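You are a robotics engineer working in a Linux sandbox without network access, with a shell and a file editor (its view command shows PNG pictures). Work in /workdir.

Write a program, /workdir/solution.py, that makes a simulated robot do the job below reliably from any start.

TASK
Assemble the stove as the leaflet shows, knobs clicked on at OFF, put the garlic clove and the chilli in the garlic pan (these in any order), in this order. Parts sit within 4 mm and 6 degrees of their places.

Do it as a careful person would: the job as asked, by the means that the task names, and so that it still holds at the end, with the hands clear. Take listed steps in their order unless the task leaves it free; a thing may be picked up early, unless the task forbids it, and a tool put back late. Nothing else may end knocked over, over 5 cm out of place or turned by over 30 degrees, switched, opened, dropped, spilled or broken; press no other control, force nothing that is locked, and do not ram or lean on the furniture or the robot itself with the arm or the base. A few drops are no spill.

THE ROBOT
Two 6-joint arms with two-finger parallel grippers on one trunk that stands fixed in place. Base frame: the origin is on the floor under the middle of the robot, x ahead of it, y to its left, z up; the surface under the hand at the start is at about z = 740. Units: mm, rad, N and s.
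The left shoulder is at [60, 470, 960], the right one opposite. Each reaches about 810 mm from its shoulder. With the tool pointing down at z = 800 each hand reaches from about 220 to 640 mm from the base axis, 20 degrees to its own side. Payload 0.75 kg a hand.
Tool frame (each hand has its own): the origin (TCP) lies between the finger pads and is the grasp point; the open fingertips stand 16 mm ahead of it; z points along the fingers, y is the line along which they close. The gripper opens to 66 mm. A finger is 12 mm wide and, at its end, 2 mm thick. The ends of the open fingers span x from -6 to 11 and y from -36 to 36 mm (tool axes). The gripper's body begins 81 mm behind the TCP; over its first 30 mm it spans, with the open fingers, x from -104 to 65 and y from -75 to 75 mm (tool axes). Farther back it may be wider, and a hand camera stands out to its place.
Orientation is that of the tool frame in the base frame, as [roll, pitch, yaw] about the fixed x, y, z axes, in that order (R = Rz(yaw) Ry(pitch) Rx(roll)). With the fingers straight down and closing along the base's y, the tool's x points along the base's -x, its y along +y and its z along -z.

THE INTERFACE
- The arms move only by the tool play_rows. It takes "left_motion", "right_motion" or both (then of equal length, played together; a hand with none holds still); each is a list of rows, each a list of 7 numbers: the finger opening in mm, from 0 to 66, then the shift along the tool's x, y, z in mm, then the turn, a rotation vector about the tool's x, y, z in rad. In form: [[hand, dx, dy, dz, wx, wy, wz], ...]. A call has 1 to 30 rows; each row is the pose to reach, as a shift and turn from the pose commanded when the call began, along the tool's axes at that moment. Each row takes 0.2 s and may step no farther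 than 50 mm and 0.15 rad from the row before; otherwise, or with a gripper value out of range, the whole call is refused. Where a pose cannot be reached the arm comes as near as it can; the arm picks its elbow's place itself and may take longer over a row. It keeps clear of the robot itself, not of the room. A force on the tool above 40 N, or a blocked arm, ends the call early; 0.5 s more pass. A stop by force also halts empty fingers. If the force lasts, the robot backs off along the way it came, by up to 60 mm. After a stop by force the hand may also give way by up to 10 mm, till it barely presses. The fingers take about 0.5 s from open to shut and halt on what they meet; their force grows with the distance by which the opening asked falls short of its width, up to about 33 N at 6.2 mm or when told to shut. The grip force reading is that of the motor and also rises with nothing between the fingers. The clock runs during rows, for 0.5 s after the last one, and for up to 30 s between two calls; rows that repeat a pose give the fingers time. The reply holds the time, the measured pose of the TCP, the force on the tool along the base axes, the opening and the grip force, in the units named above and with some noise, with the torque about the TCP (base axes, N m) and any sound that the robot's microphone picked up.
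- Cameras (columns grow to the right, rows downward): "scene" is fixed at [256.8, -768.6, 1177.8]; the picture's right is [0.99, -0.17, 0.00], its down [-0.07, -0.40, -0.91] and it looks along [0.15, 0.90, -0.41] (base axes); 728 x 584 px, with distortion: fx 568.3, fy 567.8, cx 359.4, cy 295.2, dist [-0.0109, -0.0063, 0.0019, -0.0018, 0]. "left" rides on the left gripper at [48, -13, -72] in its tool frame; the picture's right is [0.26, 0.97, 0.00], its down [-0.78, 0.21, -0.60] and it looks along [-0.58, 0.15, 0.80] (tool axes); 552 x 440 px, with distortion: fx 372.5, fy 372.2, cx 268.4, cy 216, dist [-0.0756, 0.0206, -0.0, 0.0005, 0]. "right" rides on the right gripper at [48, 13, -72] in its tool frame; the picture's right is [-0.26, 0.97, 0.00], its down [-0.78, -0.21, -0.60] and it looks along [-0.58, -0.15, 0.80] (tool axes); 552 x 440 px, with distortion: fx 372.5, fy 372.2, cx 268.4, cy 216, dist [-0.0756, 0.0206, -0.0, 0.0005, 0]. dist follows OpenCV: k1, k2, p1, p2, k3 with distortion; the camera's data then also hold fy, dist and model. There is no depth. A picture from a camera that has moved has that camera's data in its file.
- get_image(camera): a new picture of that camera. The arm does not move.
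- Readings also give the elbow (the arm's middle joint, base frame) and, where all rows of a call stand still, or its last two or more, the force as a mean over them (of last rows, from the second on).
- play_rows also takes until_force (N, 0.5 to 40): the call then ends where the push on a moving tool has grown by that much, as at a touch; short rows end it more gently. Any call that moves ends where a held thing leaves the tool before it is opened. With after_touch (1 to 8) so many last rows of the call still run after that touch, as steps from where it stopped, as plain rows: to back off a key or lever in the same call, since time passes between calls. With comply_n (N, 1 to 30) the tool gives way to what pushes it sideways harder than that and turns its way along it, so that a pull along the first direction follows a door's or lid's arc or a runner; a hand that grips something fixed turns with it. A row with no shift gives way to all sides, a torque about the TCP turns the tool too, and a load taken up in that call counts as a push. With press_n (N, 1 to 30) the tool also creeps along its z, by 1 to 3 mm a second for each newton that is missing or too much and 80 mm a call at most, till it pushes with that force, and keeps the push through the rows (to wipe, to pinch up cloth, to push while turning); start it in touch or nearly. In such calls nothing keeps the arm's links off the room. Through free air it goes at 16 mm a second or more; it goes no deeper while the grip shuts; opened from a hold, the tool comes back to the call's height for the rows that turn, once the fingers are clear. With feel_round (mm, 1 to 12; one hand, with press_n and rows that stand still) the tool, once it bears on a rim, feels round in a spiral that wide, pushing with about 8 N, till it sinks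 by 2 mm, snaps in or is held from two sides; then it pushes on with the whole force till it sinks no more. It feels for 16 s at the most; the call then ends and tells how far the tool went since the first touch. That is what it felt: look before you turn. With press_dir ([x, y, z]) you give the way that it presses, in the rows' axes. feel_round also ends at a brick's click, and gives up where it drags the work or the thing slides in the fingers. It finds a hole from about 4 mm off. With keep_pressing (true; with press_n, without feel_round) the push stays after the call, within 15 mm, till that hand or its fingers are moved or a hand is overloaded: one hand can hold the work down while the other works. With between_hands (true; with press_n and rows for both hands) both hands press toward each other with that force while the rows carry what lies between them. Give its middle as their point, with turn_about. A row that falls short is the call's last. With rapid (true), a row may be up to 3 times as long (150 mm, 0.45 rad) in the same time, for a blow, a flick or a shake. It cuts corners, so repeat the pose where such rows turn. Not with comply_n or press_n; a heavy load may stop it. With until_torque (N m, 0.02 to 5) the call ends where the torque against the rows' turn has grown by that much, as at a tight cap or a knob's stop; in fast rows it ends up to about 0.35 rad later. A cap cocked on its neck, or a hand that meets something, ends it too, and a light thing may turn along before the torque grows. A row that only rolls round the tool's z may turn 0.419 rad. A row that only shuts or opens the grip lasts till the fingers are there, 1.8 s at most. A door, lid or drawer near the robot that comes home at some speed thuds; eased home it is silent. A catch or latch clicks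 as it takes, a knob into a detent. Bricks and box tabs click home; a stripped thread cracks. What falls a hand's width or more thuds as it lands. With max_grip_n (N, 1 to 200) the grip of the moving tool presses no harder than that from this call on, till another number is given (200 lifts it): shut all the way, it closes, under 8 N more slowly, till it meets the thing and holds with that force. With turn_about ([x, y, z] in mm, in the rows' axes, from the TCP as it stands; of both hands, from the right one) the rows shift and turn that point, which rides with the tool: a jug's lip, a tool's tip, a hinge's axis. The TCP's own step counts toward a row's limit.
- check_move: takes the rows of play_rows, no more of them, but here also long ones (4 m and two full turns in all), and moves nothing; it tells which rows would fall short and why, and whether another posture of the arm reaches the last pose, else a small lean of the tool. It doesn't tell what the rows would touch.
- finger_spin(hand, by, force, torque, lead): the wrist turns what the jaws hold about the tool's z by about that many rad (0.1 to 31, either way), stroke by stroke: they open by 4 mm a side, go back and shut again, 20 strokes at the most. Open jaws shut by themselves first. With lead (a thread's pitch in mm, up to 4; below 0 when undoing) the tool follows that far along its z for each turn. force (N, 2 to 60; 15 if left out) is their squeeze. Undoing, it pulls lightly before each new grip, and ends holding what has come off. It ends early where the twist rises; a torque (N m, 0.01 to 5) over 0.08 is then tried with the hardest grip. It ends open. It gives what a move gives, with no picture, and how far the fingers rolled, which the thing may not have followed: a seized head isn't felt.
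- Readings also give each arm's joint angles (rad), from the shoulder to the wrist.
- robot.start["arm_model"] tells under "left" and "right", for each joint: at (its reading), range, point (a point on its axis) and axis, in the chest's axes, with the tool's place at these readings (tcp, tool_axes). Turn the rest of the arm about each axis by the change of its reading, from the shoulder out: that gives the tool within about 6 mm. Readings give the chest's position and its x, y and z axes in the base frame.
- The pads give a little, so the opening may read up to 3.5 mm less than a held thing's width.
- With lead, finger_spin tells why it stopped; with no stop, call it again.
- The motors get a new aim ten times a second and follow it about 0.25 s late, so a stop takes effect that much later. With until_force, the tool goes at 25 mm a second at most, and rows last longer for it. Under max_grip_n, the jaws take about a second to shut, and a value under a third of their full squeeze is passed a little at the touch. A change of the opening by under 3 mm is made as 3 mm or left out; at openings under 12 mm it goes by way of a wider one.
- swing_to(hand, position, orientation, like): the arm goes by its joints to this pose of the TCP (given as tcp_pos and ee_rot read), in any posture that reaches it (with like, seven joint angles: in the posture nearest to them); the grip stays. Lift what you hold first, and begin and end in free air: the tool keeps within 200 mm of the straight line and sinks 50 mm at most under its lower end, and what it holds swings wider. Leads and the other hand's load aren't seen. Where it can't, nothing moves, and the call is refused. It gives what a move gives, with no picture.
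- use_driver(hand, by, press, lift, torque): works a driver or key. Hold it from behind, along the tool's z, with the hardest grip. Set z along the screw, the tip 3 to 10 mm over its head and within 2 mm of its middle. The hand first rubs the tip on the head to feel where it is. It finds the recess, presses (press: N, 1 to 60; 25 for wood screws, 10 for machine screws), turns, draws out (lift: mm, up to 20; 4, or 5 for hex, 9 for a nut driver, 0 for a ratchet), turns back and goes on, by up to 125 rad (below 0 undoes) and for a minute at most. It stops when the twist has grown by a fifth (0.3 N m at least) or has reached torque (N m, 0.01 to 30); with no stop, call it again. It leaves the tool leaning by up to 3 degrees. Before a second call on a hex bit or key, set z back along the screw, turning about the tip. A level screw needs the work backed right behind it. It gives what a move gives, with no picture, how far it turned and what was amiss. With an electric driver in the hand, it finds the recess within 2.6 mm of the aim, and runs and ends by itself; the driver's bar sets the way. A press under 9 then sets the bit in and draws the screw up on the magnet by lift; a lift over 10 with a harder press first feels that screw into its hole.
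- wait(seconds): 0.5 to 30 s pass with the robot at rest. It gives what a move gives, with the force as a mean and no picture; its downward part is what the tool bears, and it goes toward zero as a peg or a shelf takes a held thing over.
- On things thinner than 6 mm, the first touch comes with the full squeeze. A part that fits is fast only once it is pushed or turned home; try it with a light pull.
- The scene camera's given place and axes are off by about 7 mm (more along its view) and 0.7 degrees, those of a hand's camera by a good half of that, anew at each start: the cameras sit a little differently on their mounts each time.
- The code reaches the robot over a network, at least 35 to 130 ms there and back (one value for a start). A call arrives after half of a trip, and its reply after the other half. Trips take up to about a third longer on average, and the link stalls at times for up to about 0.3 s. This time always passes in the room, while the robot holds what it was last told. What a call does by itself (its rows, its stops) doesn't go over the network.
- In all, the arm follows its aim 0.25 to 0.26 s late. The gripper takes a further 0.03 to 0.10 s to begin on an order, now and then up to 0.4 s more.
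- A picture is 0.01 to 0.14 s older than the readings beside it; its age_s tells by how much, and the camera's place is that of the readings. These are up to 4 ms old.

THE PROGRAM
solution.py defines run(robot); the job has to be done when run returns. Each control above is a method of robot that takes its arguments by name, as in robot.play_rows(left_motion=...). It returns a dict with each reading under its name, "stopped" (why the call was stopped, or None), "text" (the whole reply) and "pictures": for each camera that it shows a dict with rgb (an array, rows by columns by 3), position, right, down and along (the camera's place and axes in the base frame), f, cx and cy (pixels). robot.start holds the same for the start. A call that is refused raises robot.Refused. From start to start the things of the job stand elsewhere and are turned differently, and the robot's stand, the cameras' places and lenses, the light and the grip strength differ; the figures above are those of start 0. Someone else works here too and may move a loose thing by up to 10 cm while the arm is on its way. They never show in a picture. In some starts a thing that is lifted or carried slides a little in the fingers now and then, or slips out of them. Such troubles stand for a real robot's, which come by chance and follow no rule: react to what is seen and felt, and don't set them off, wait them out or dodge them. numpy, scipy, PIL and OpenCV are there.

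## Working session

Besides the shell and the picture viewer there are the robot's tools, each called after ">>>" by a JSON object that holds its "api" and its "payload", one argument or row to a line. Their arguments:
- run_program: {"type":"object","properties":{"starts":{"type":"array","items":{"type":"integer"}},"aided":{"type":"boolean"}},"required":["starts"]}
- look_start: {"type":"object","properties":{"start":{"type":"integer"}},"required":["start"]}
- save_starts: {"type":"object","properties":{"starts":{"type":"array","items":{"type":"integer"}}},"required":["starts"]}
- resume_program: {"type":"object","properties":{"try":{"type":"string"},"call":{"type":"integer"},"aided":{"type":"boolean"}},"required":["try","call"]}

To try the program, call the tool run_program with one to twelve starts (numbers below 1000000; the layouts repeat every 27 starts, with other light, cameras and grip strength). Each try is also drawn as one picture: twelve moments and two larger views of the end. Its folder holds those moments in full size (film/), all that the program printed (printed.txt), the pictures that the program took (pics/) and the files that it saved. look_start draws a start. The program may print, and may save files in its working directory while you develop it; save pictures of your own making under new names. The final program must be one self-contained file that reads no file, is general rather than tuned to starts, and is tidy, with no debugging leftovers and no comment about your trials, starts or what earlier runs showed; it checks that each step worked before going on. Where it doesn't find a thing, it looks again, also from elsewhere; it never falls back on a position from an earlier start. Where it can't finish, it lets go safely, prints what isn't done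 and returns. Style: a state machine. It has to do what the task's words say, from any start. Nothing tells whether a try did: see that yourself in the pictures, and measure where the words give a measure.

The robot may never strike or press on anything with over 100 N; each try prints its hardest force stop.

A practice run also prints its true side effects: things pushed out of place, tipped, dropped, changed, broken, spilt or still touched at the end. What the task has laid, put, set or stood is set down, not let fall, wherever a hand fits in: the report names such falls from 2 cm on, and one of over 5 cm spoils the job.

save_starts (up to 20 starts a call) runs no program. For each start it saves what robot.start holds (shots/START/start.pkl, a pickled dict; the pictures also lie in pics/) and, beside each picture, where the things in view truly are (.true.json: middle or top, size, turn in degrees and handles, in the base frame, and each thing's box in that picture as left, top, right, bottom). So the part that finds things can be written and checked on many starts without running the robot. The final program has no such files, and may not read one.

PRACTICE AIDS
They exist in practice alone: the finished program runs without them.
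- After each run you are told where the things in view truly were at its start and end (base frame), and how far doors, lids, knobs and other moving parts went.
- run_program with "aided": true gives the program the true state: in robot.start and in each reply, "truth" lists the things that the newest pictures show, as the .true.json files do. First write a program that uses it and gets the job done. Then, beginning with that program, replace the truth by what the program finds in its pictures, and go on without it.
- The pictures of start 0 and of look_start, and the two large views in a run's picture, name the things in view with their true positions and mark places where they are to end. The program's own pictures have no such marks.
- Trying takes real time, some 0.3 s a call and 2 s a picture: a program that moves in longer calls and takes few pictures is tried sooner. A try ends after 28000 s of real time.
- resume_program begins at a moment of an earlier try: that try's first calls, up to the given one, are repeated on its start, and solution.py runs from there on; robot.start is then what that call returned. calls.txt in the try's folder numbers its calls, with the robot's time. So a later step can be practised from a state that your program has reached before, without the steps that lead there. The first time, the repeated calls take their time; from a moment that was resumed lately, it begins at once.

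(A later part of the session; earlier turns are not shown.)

View /tmp/c_34802.png

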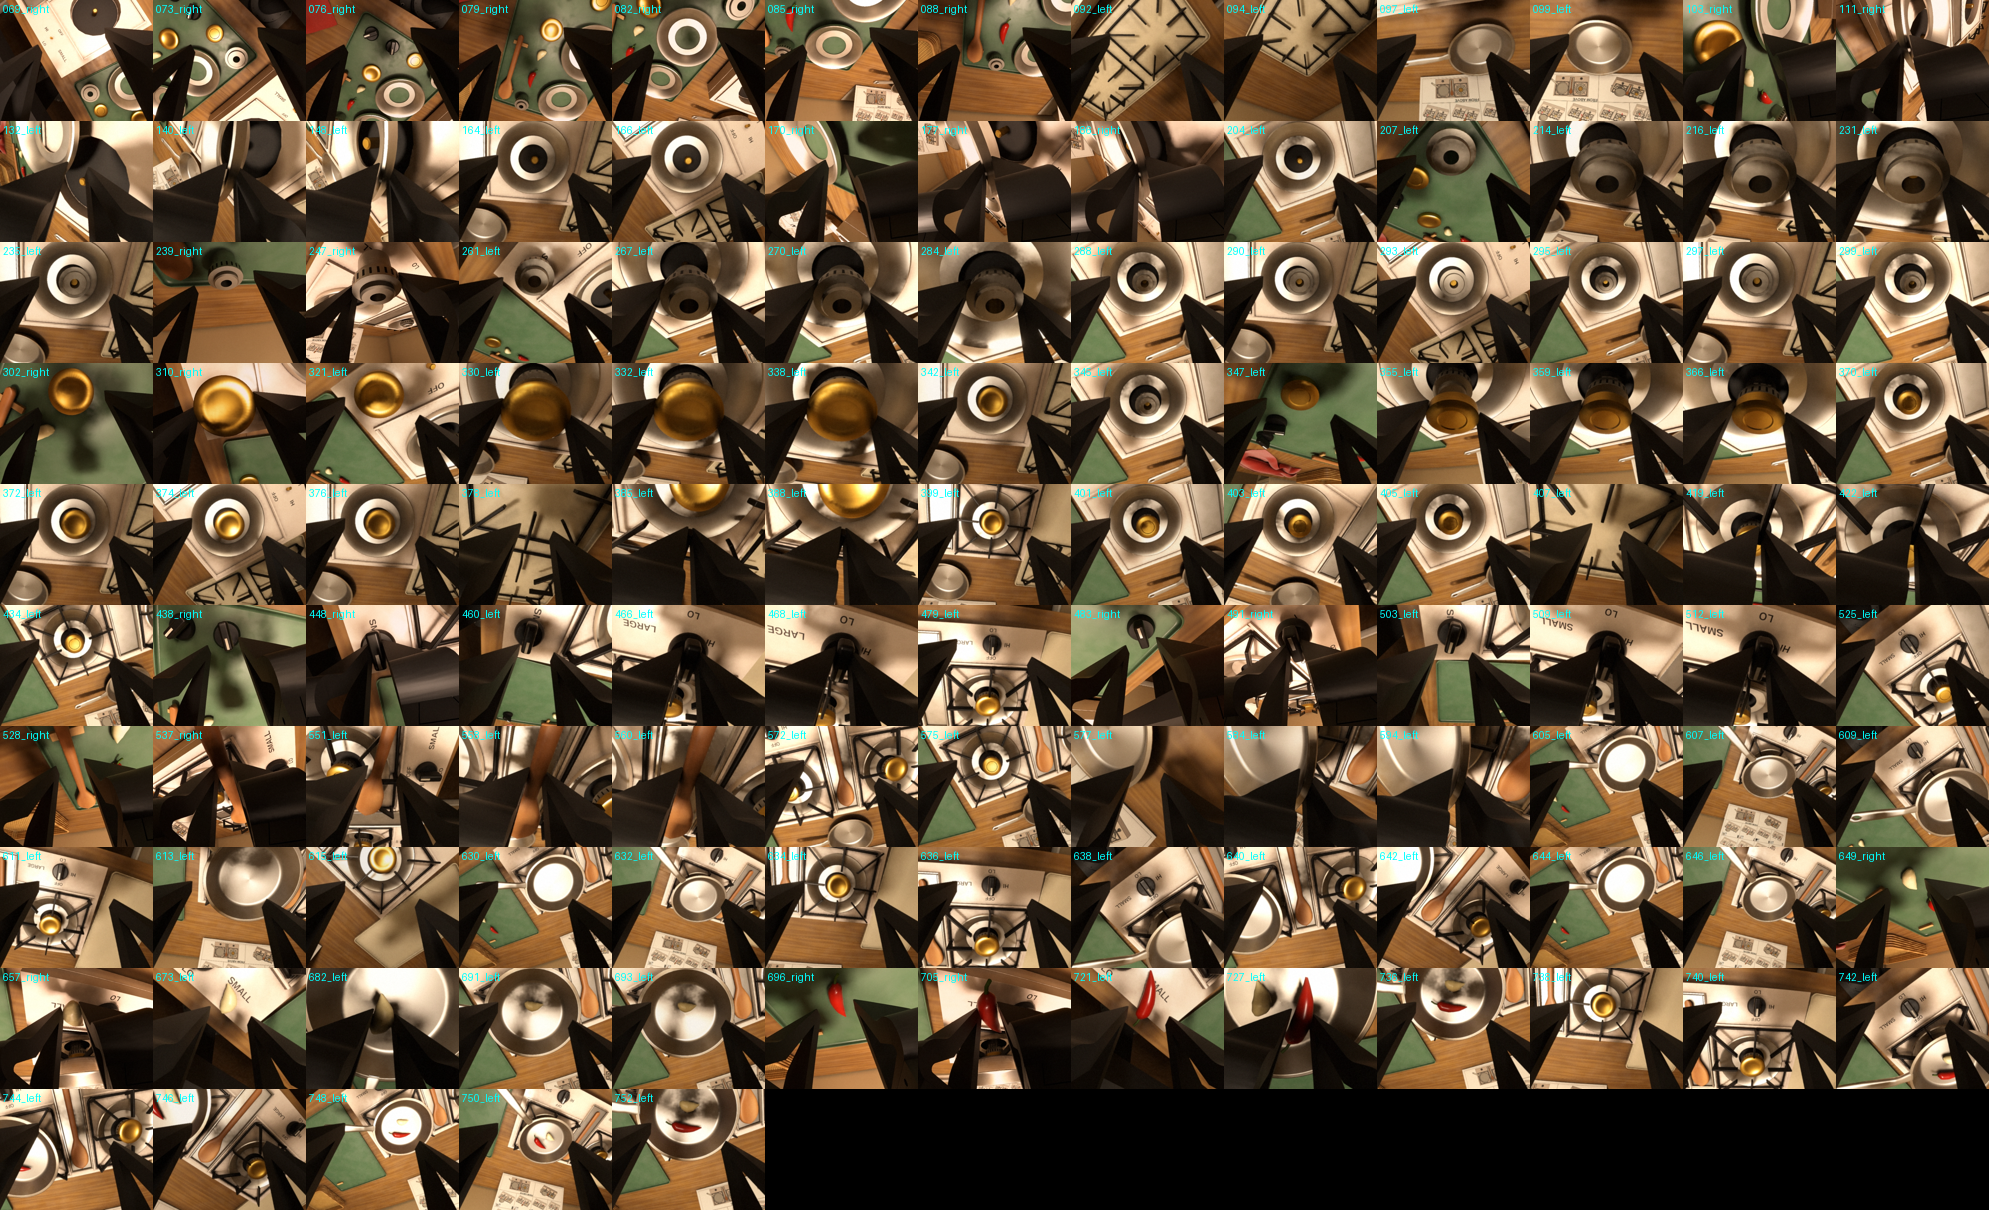

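View /tmp/c_35923.png

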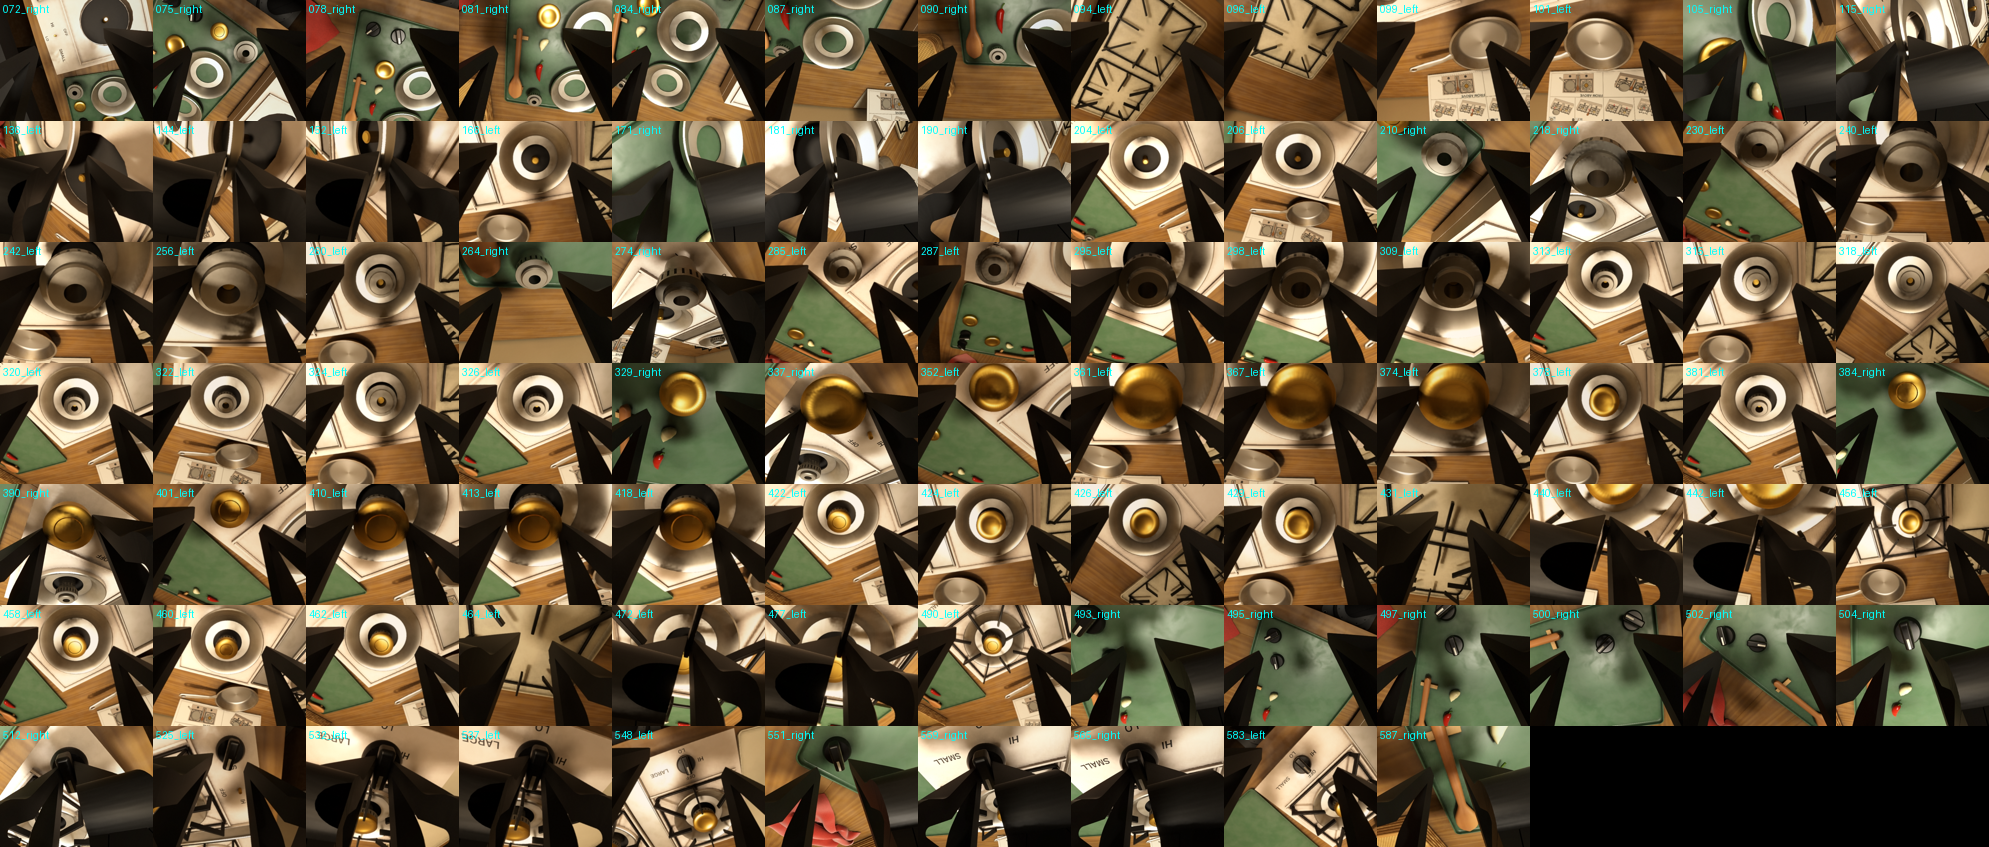

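View /tmp/c_36044.png

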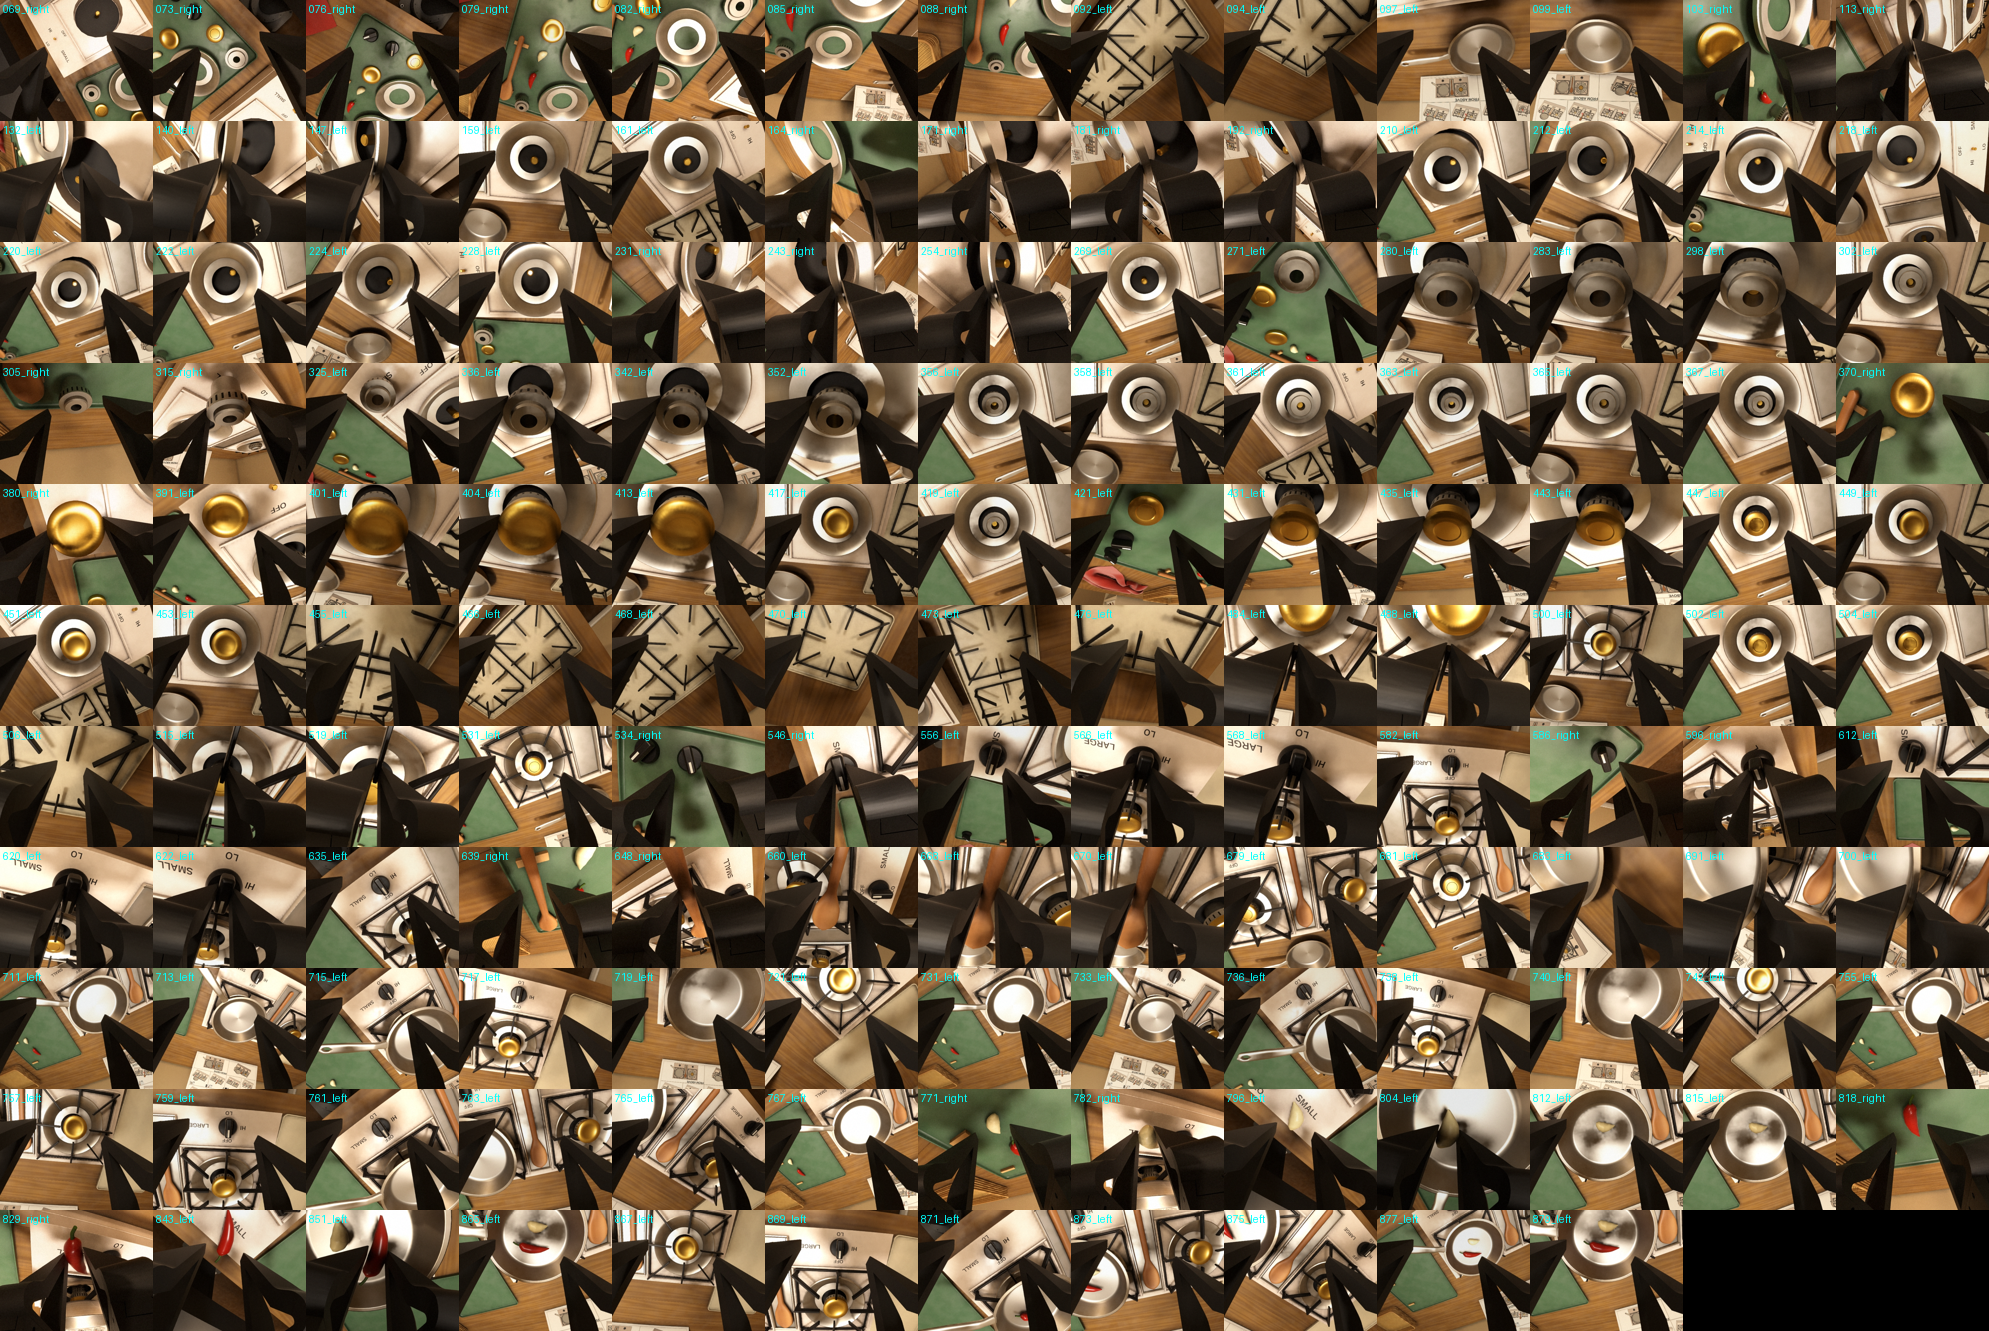

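View /tmp/c_37165.png

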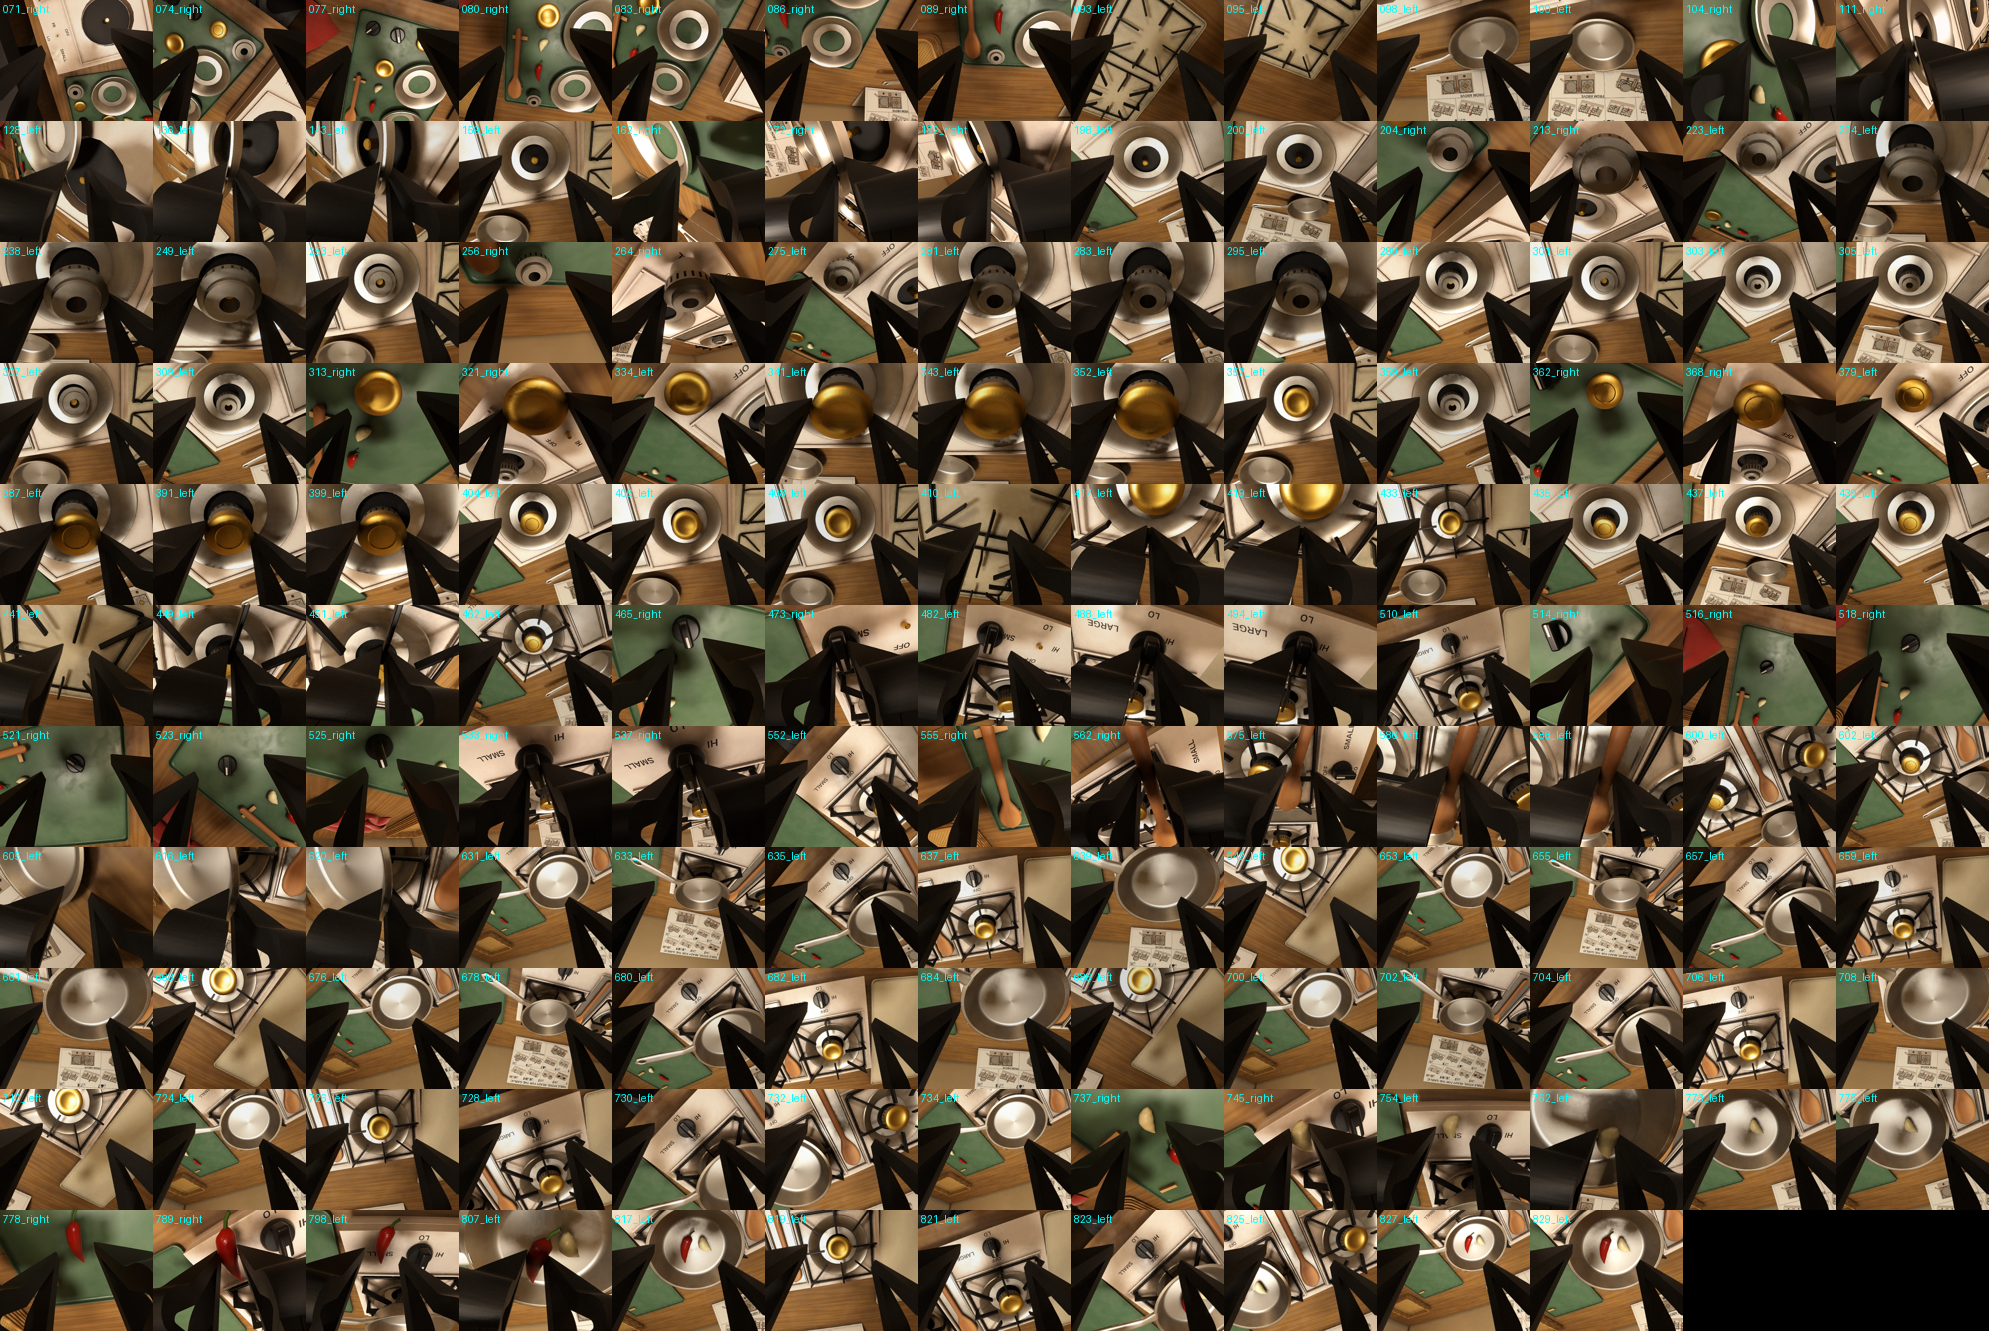

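View /tmp/c_39407.png

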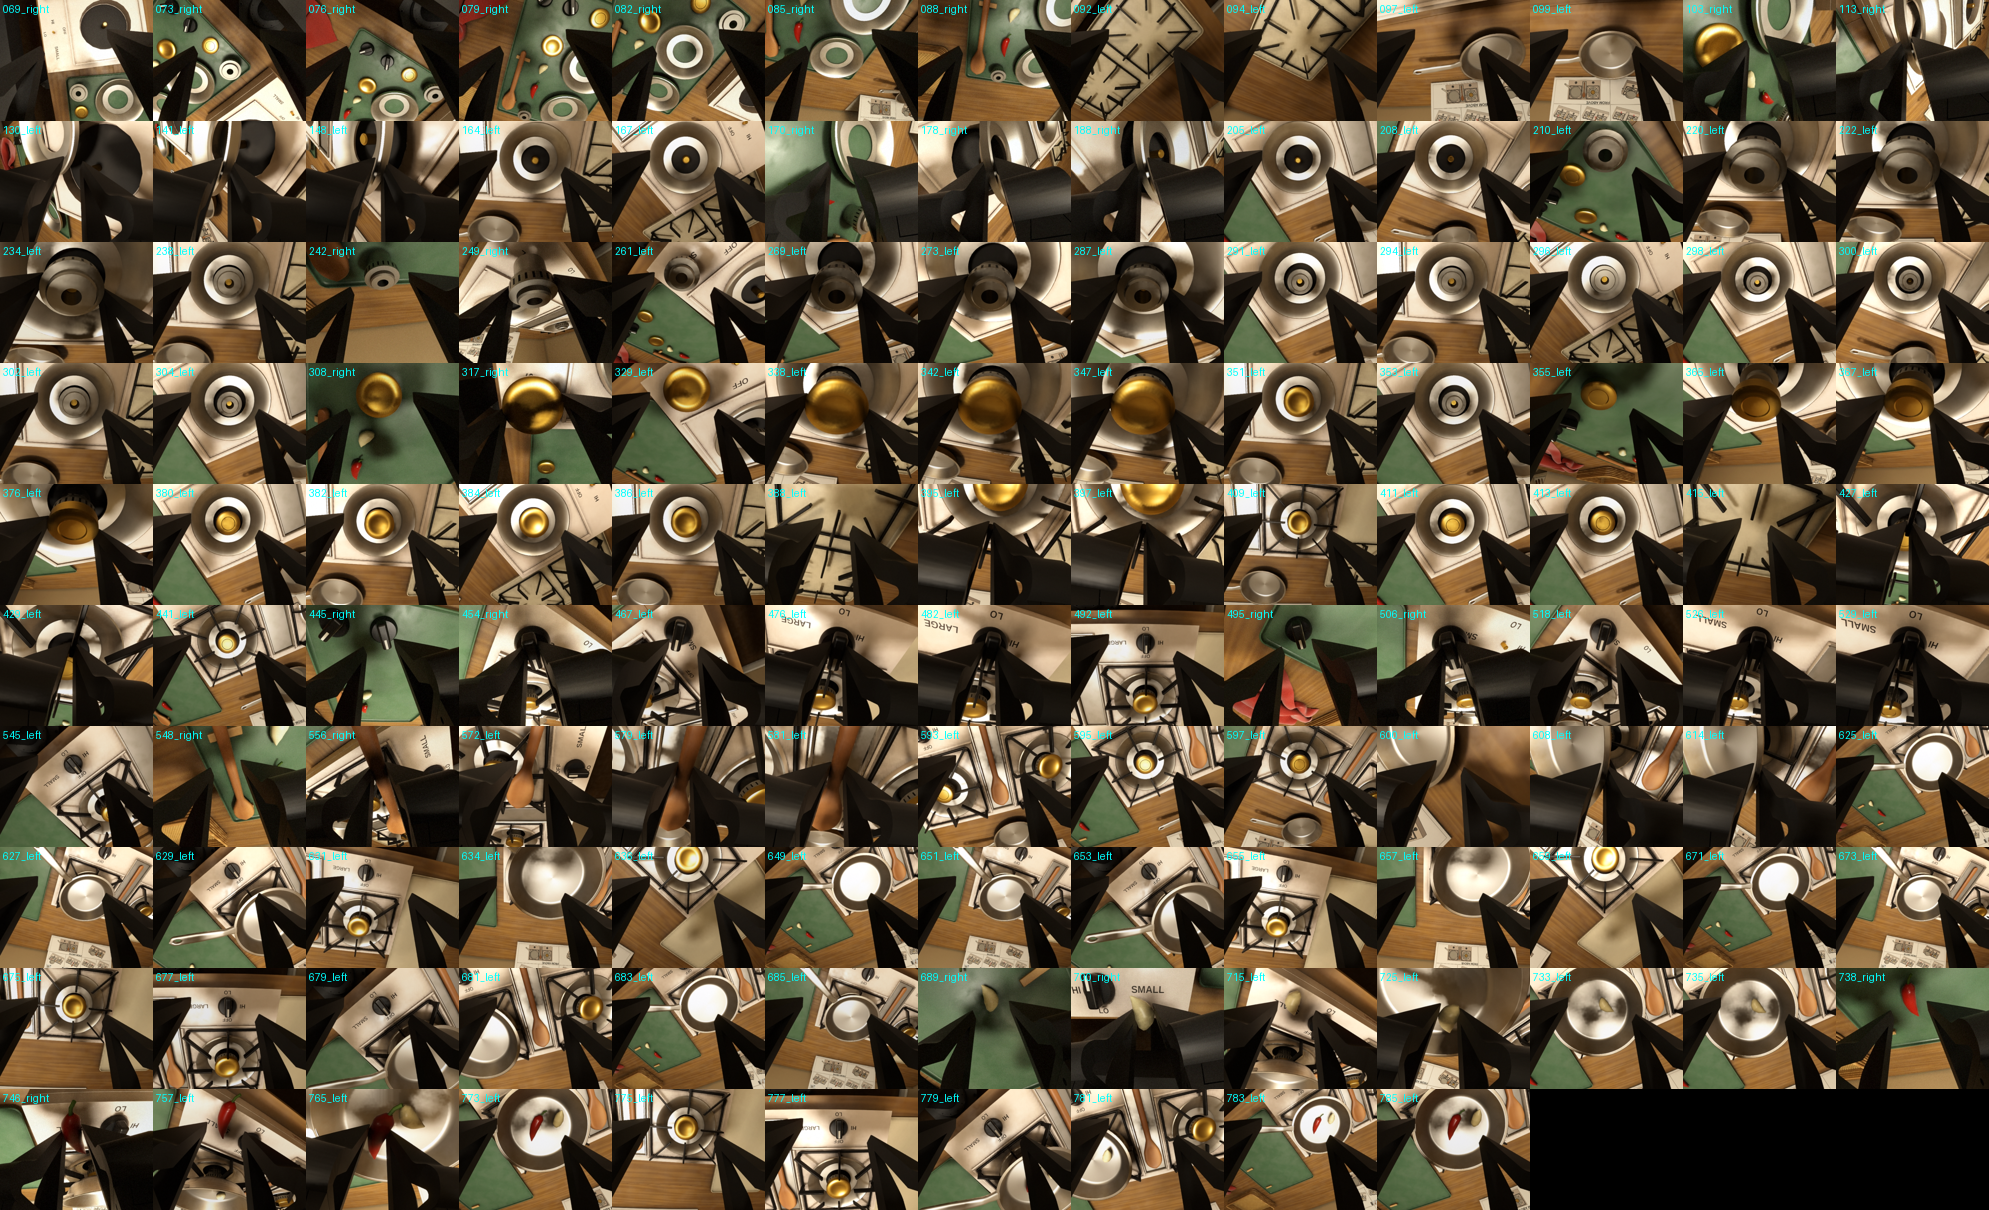

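View /tmp/c_40528.png

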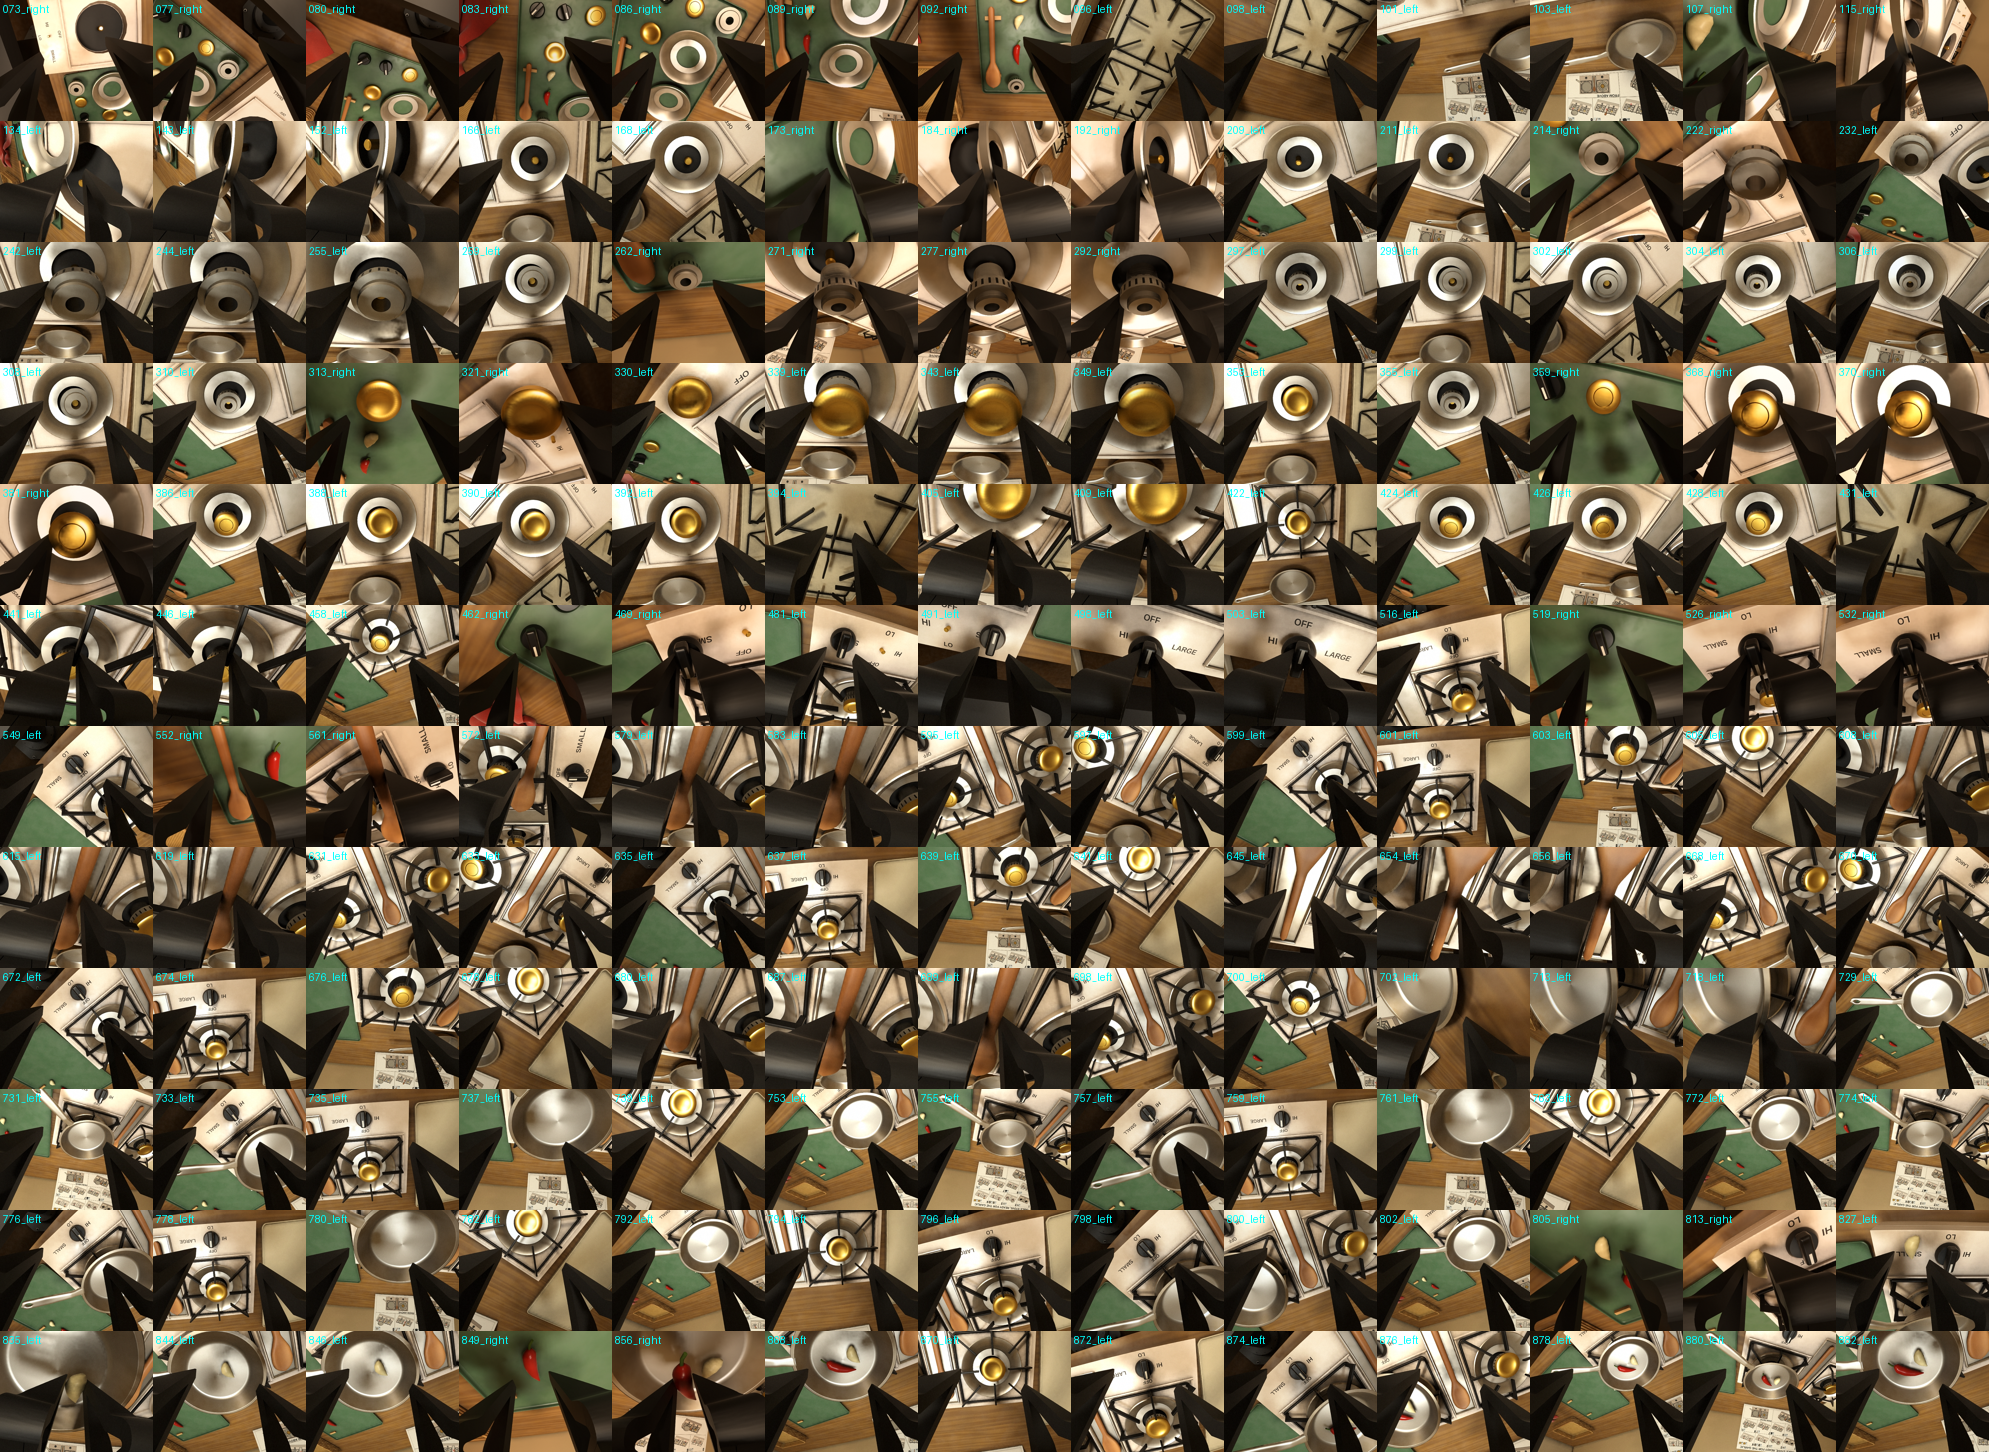

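View /tmp/c_41649.png

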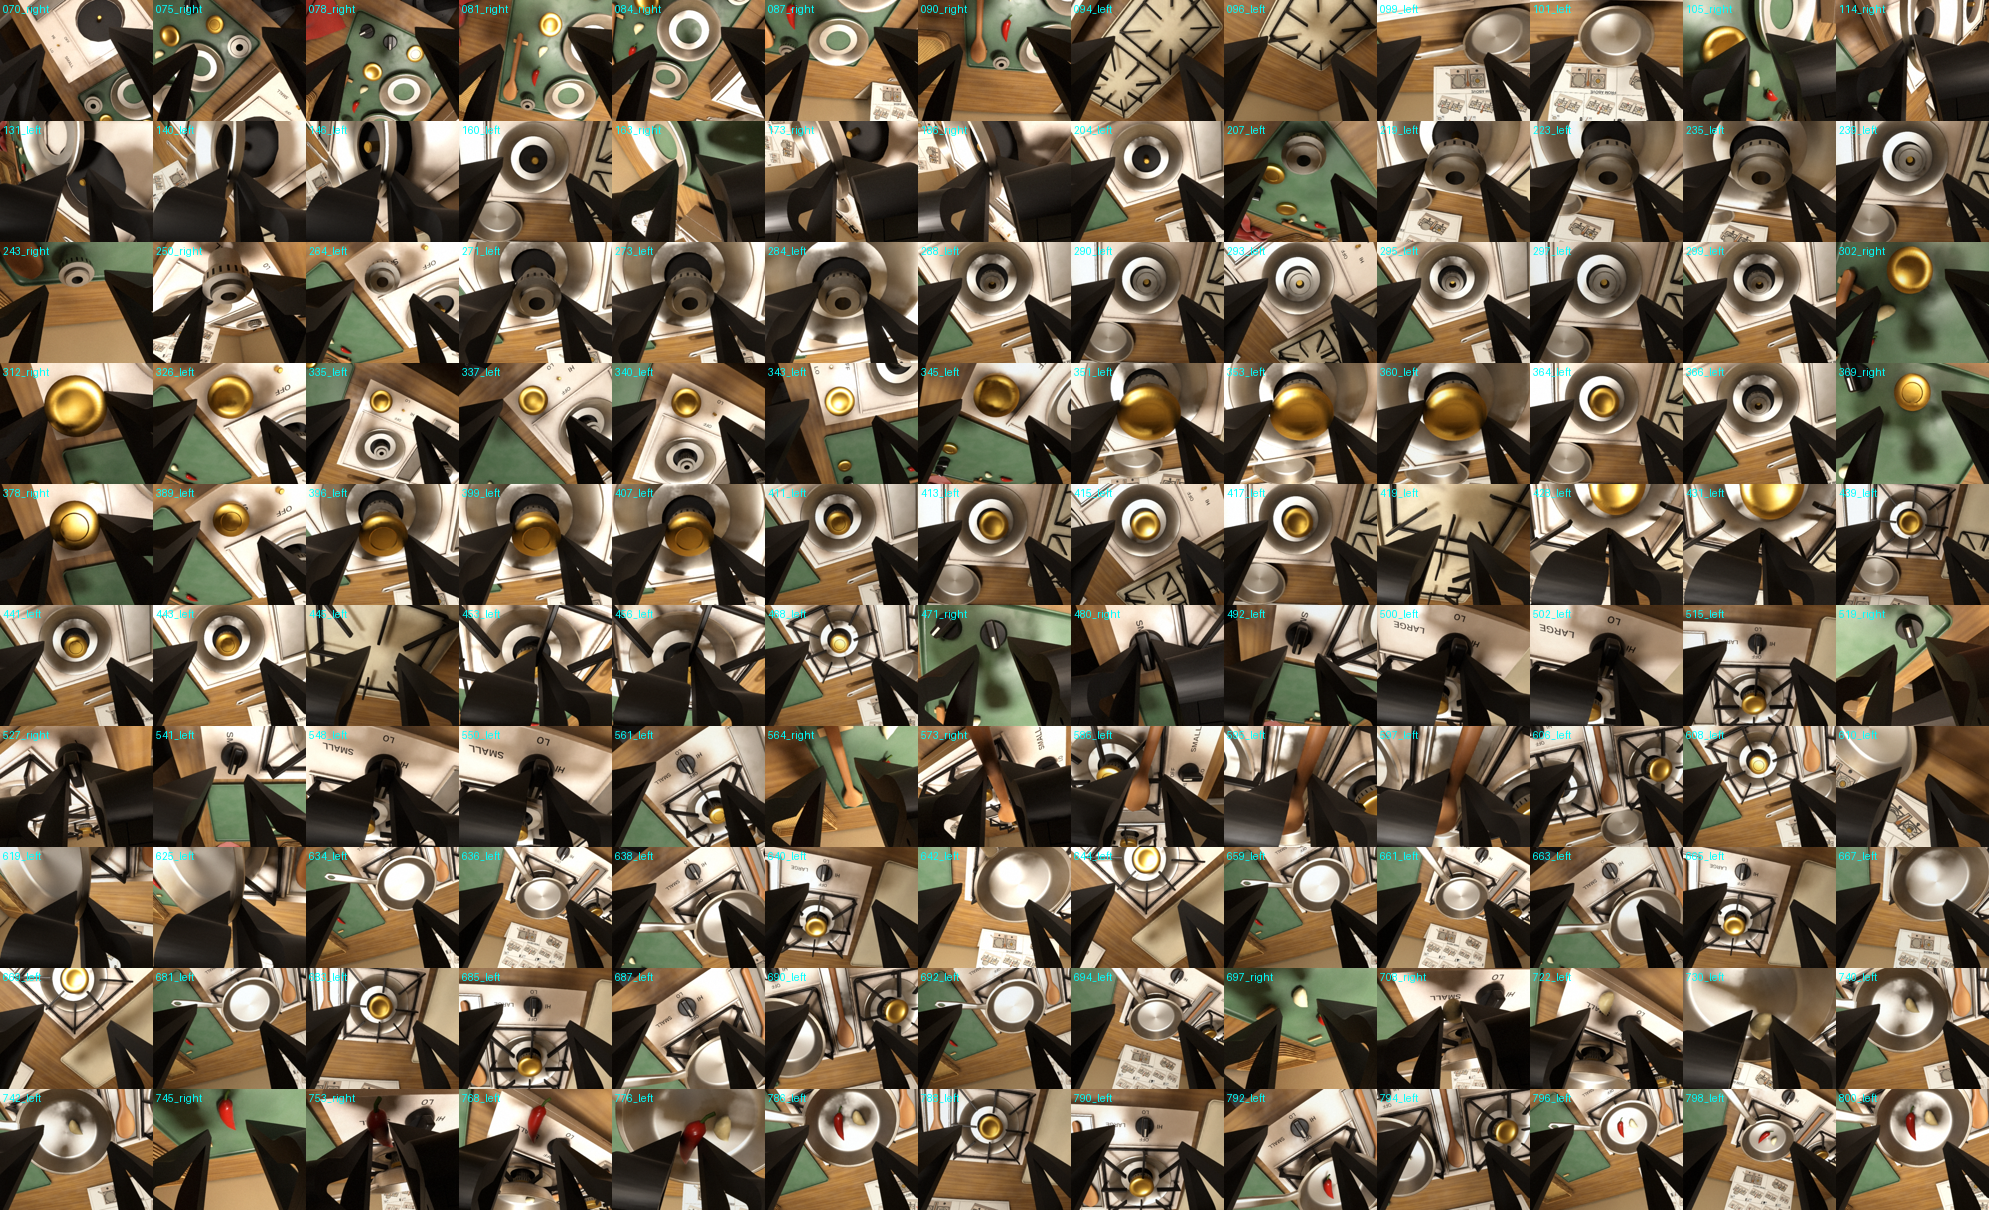

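```bash
cd /workdir && cmp solution.py runs/063_start41649/solution.py && echo "solution.py is the file that ran" && grep -n -E "^(import|from) " solution.py && grep -n "#" solution.py | head -40 && grep -n "print(" solution.py && head -12 solution.py
```

```text
solution.py is the file that ran
6:import copy
7:import enum
8:import itertools
10:import cv2
11:import numpy as np
12:from scipy.optimize import least_squares
13:from scipy.spatial.transform import Rotation
16:# ---------------------------------------------------------------- geometry
100:# ---------------------------------------------------------------- arm kinematics
151:# ---------------------------------------------------------------- edge models and their fit to pictures
469:# ---------------------------------------------------------------- the stove body and the hand
535:# ---------------------------------------------------------------- one arm: its calibration, moves and camera
540:    SPREAD = np.r_[0.01, 0.03, 0.03, 0.06, 0.06, 0.06,            # offsets of the joints
541:                   1e-6, 0.001, 0.001, 0.005, 0.005, 1e-6,        # their give under load
542:                   30, 30, 4, 0.004, 0.004, 0.1,                  # the arm's foot
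543:                   3.5, 2.5, 4, 0.005, 0.005, 0.005]              # the camera's mount
740:# ---------------------------------------------------------------- the kinds of parts
1069:# ---------------------------------------------------------------- what stands where, and ways round it
1196:# ---------------------------------------------------------------- finding the stove and calibrating the arms on it
1260:# ---------------------------------------------------------------- the leaflet's steps, and who carries what
1522:# ---------------------------------------------------------------- the job
1567:    # ---- moving and looking
1707:    # ---- handling
1802:    # ---- the states
1562:                print(f"Fault in {state.name}: {fault!r}")
1565:        print("Not done: " + "; ".join(undone) if undone else "All done.")
"""Assembles the two-burner table stove as its leaflet shows and puts garlic and chilli in the pan.

Units are mm and rad. Poses are 4 x 4 matrices; once the stove is found they are given in its frame, whose origin
lies on the floor under its middle, with x toward its back and y toward the large burner.
"""
import copy
import enum
import itertools

import cv2
import numpy as np
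from scipy.optimize import least_squares
```

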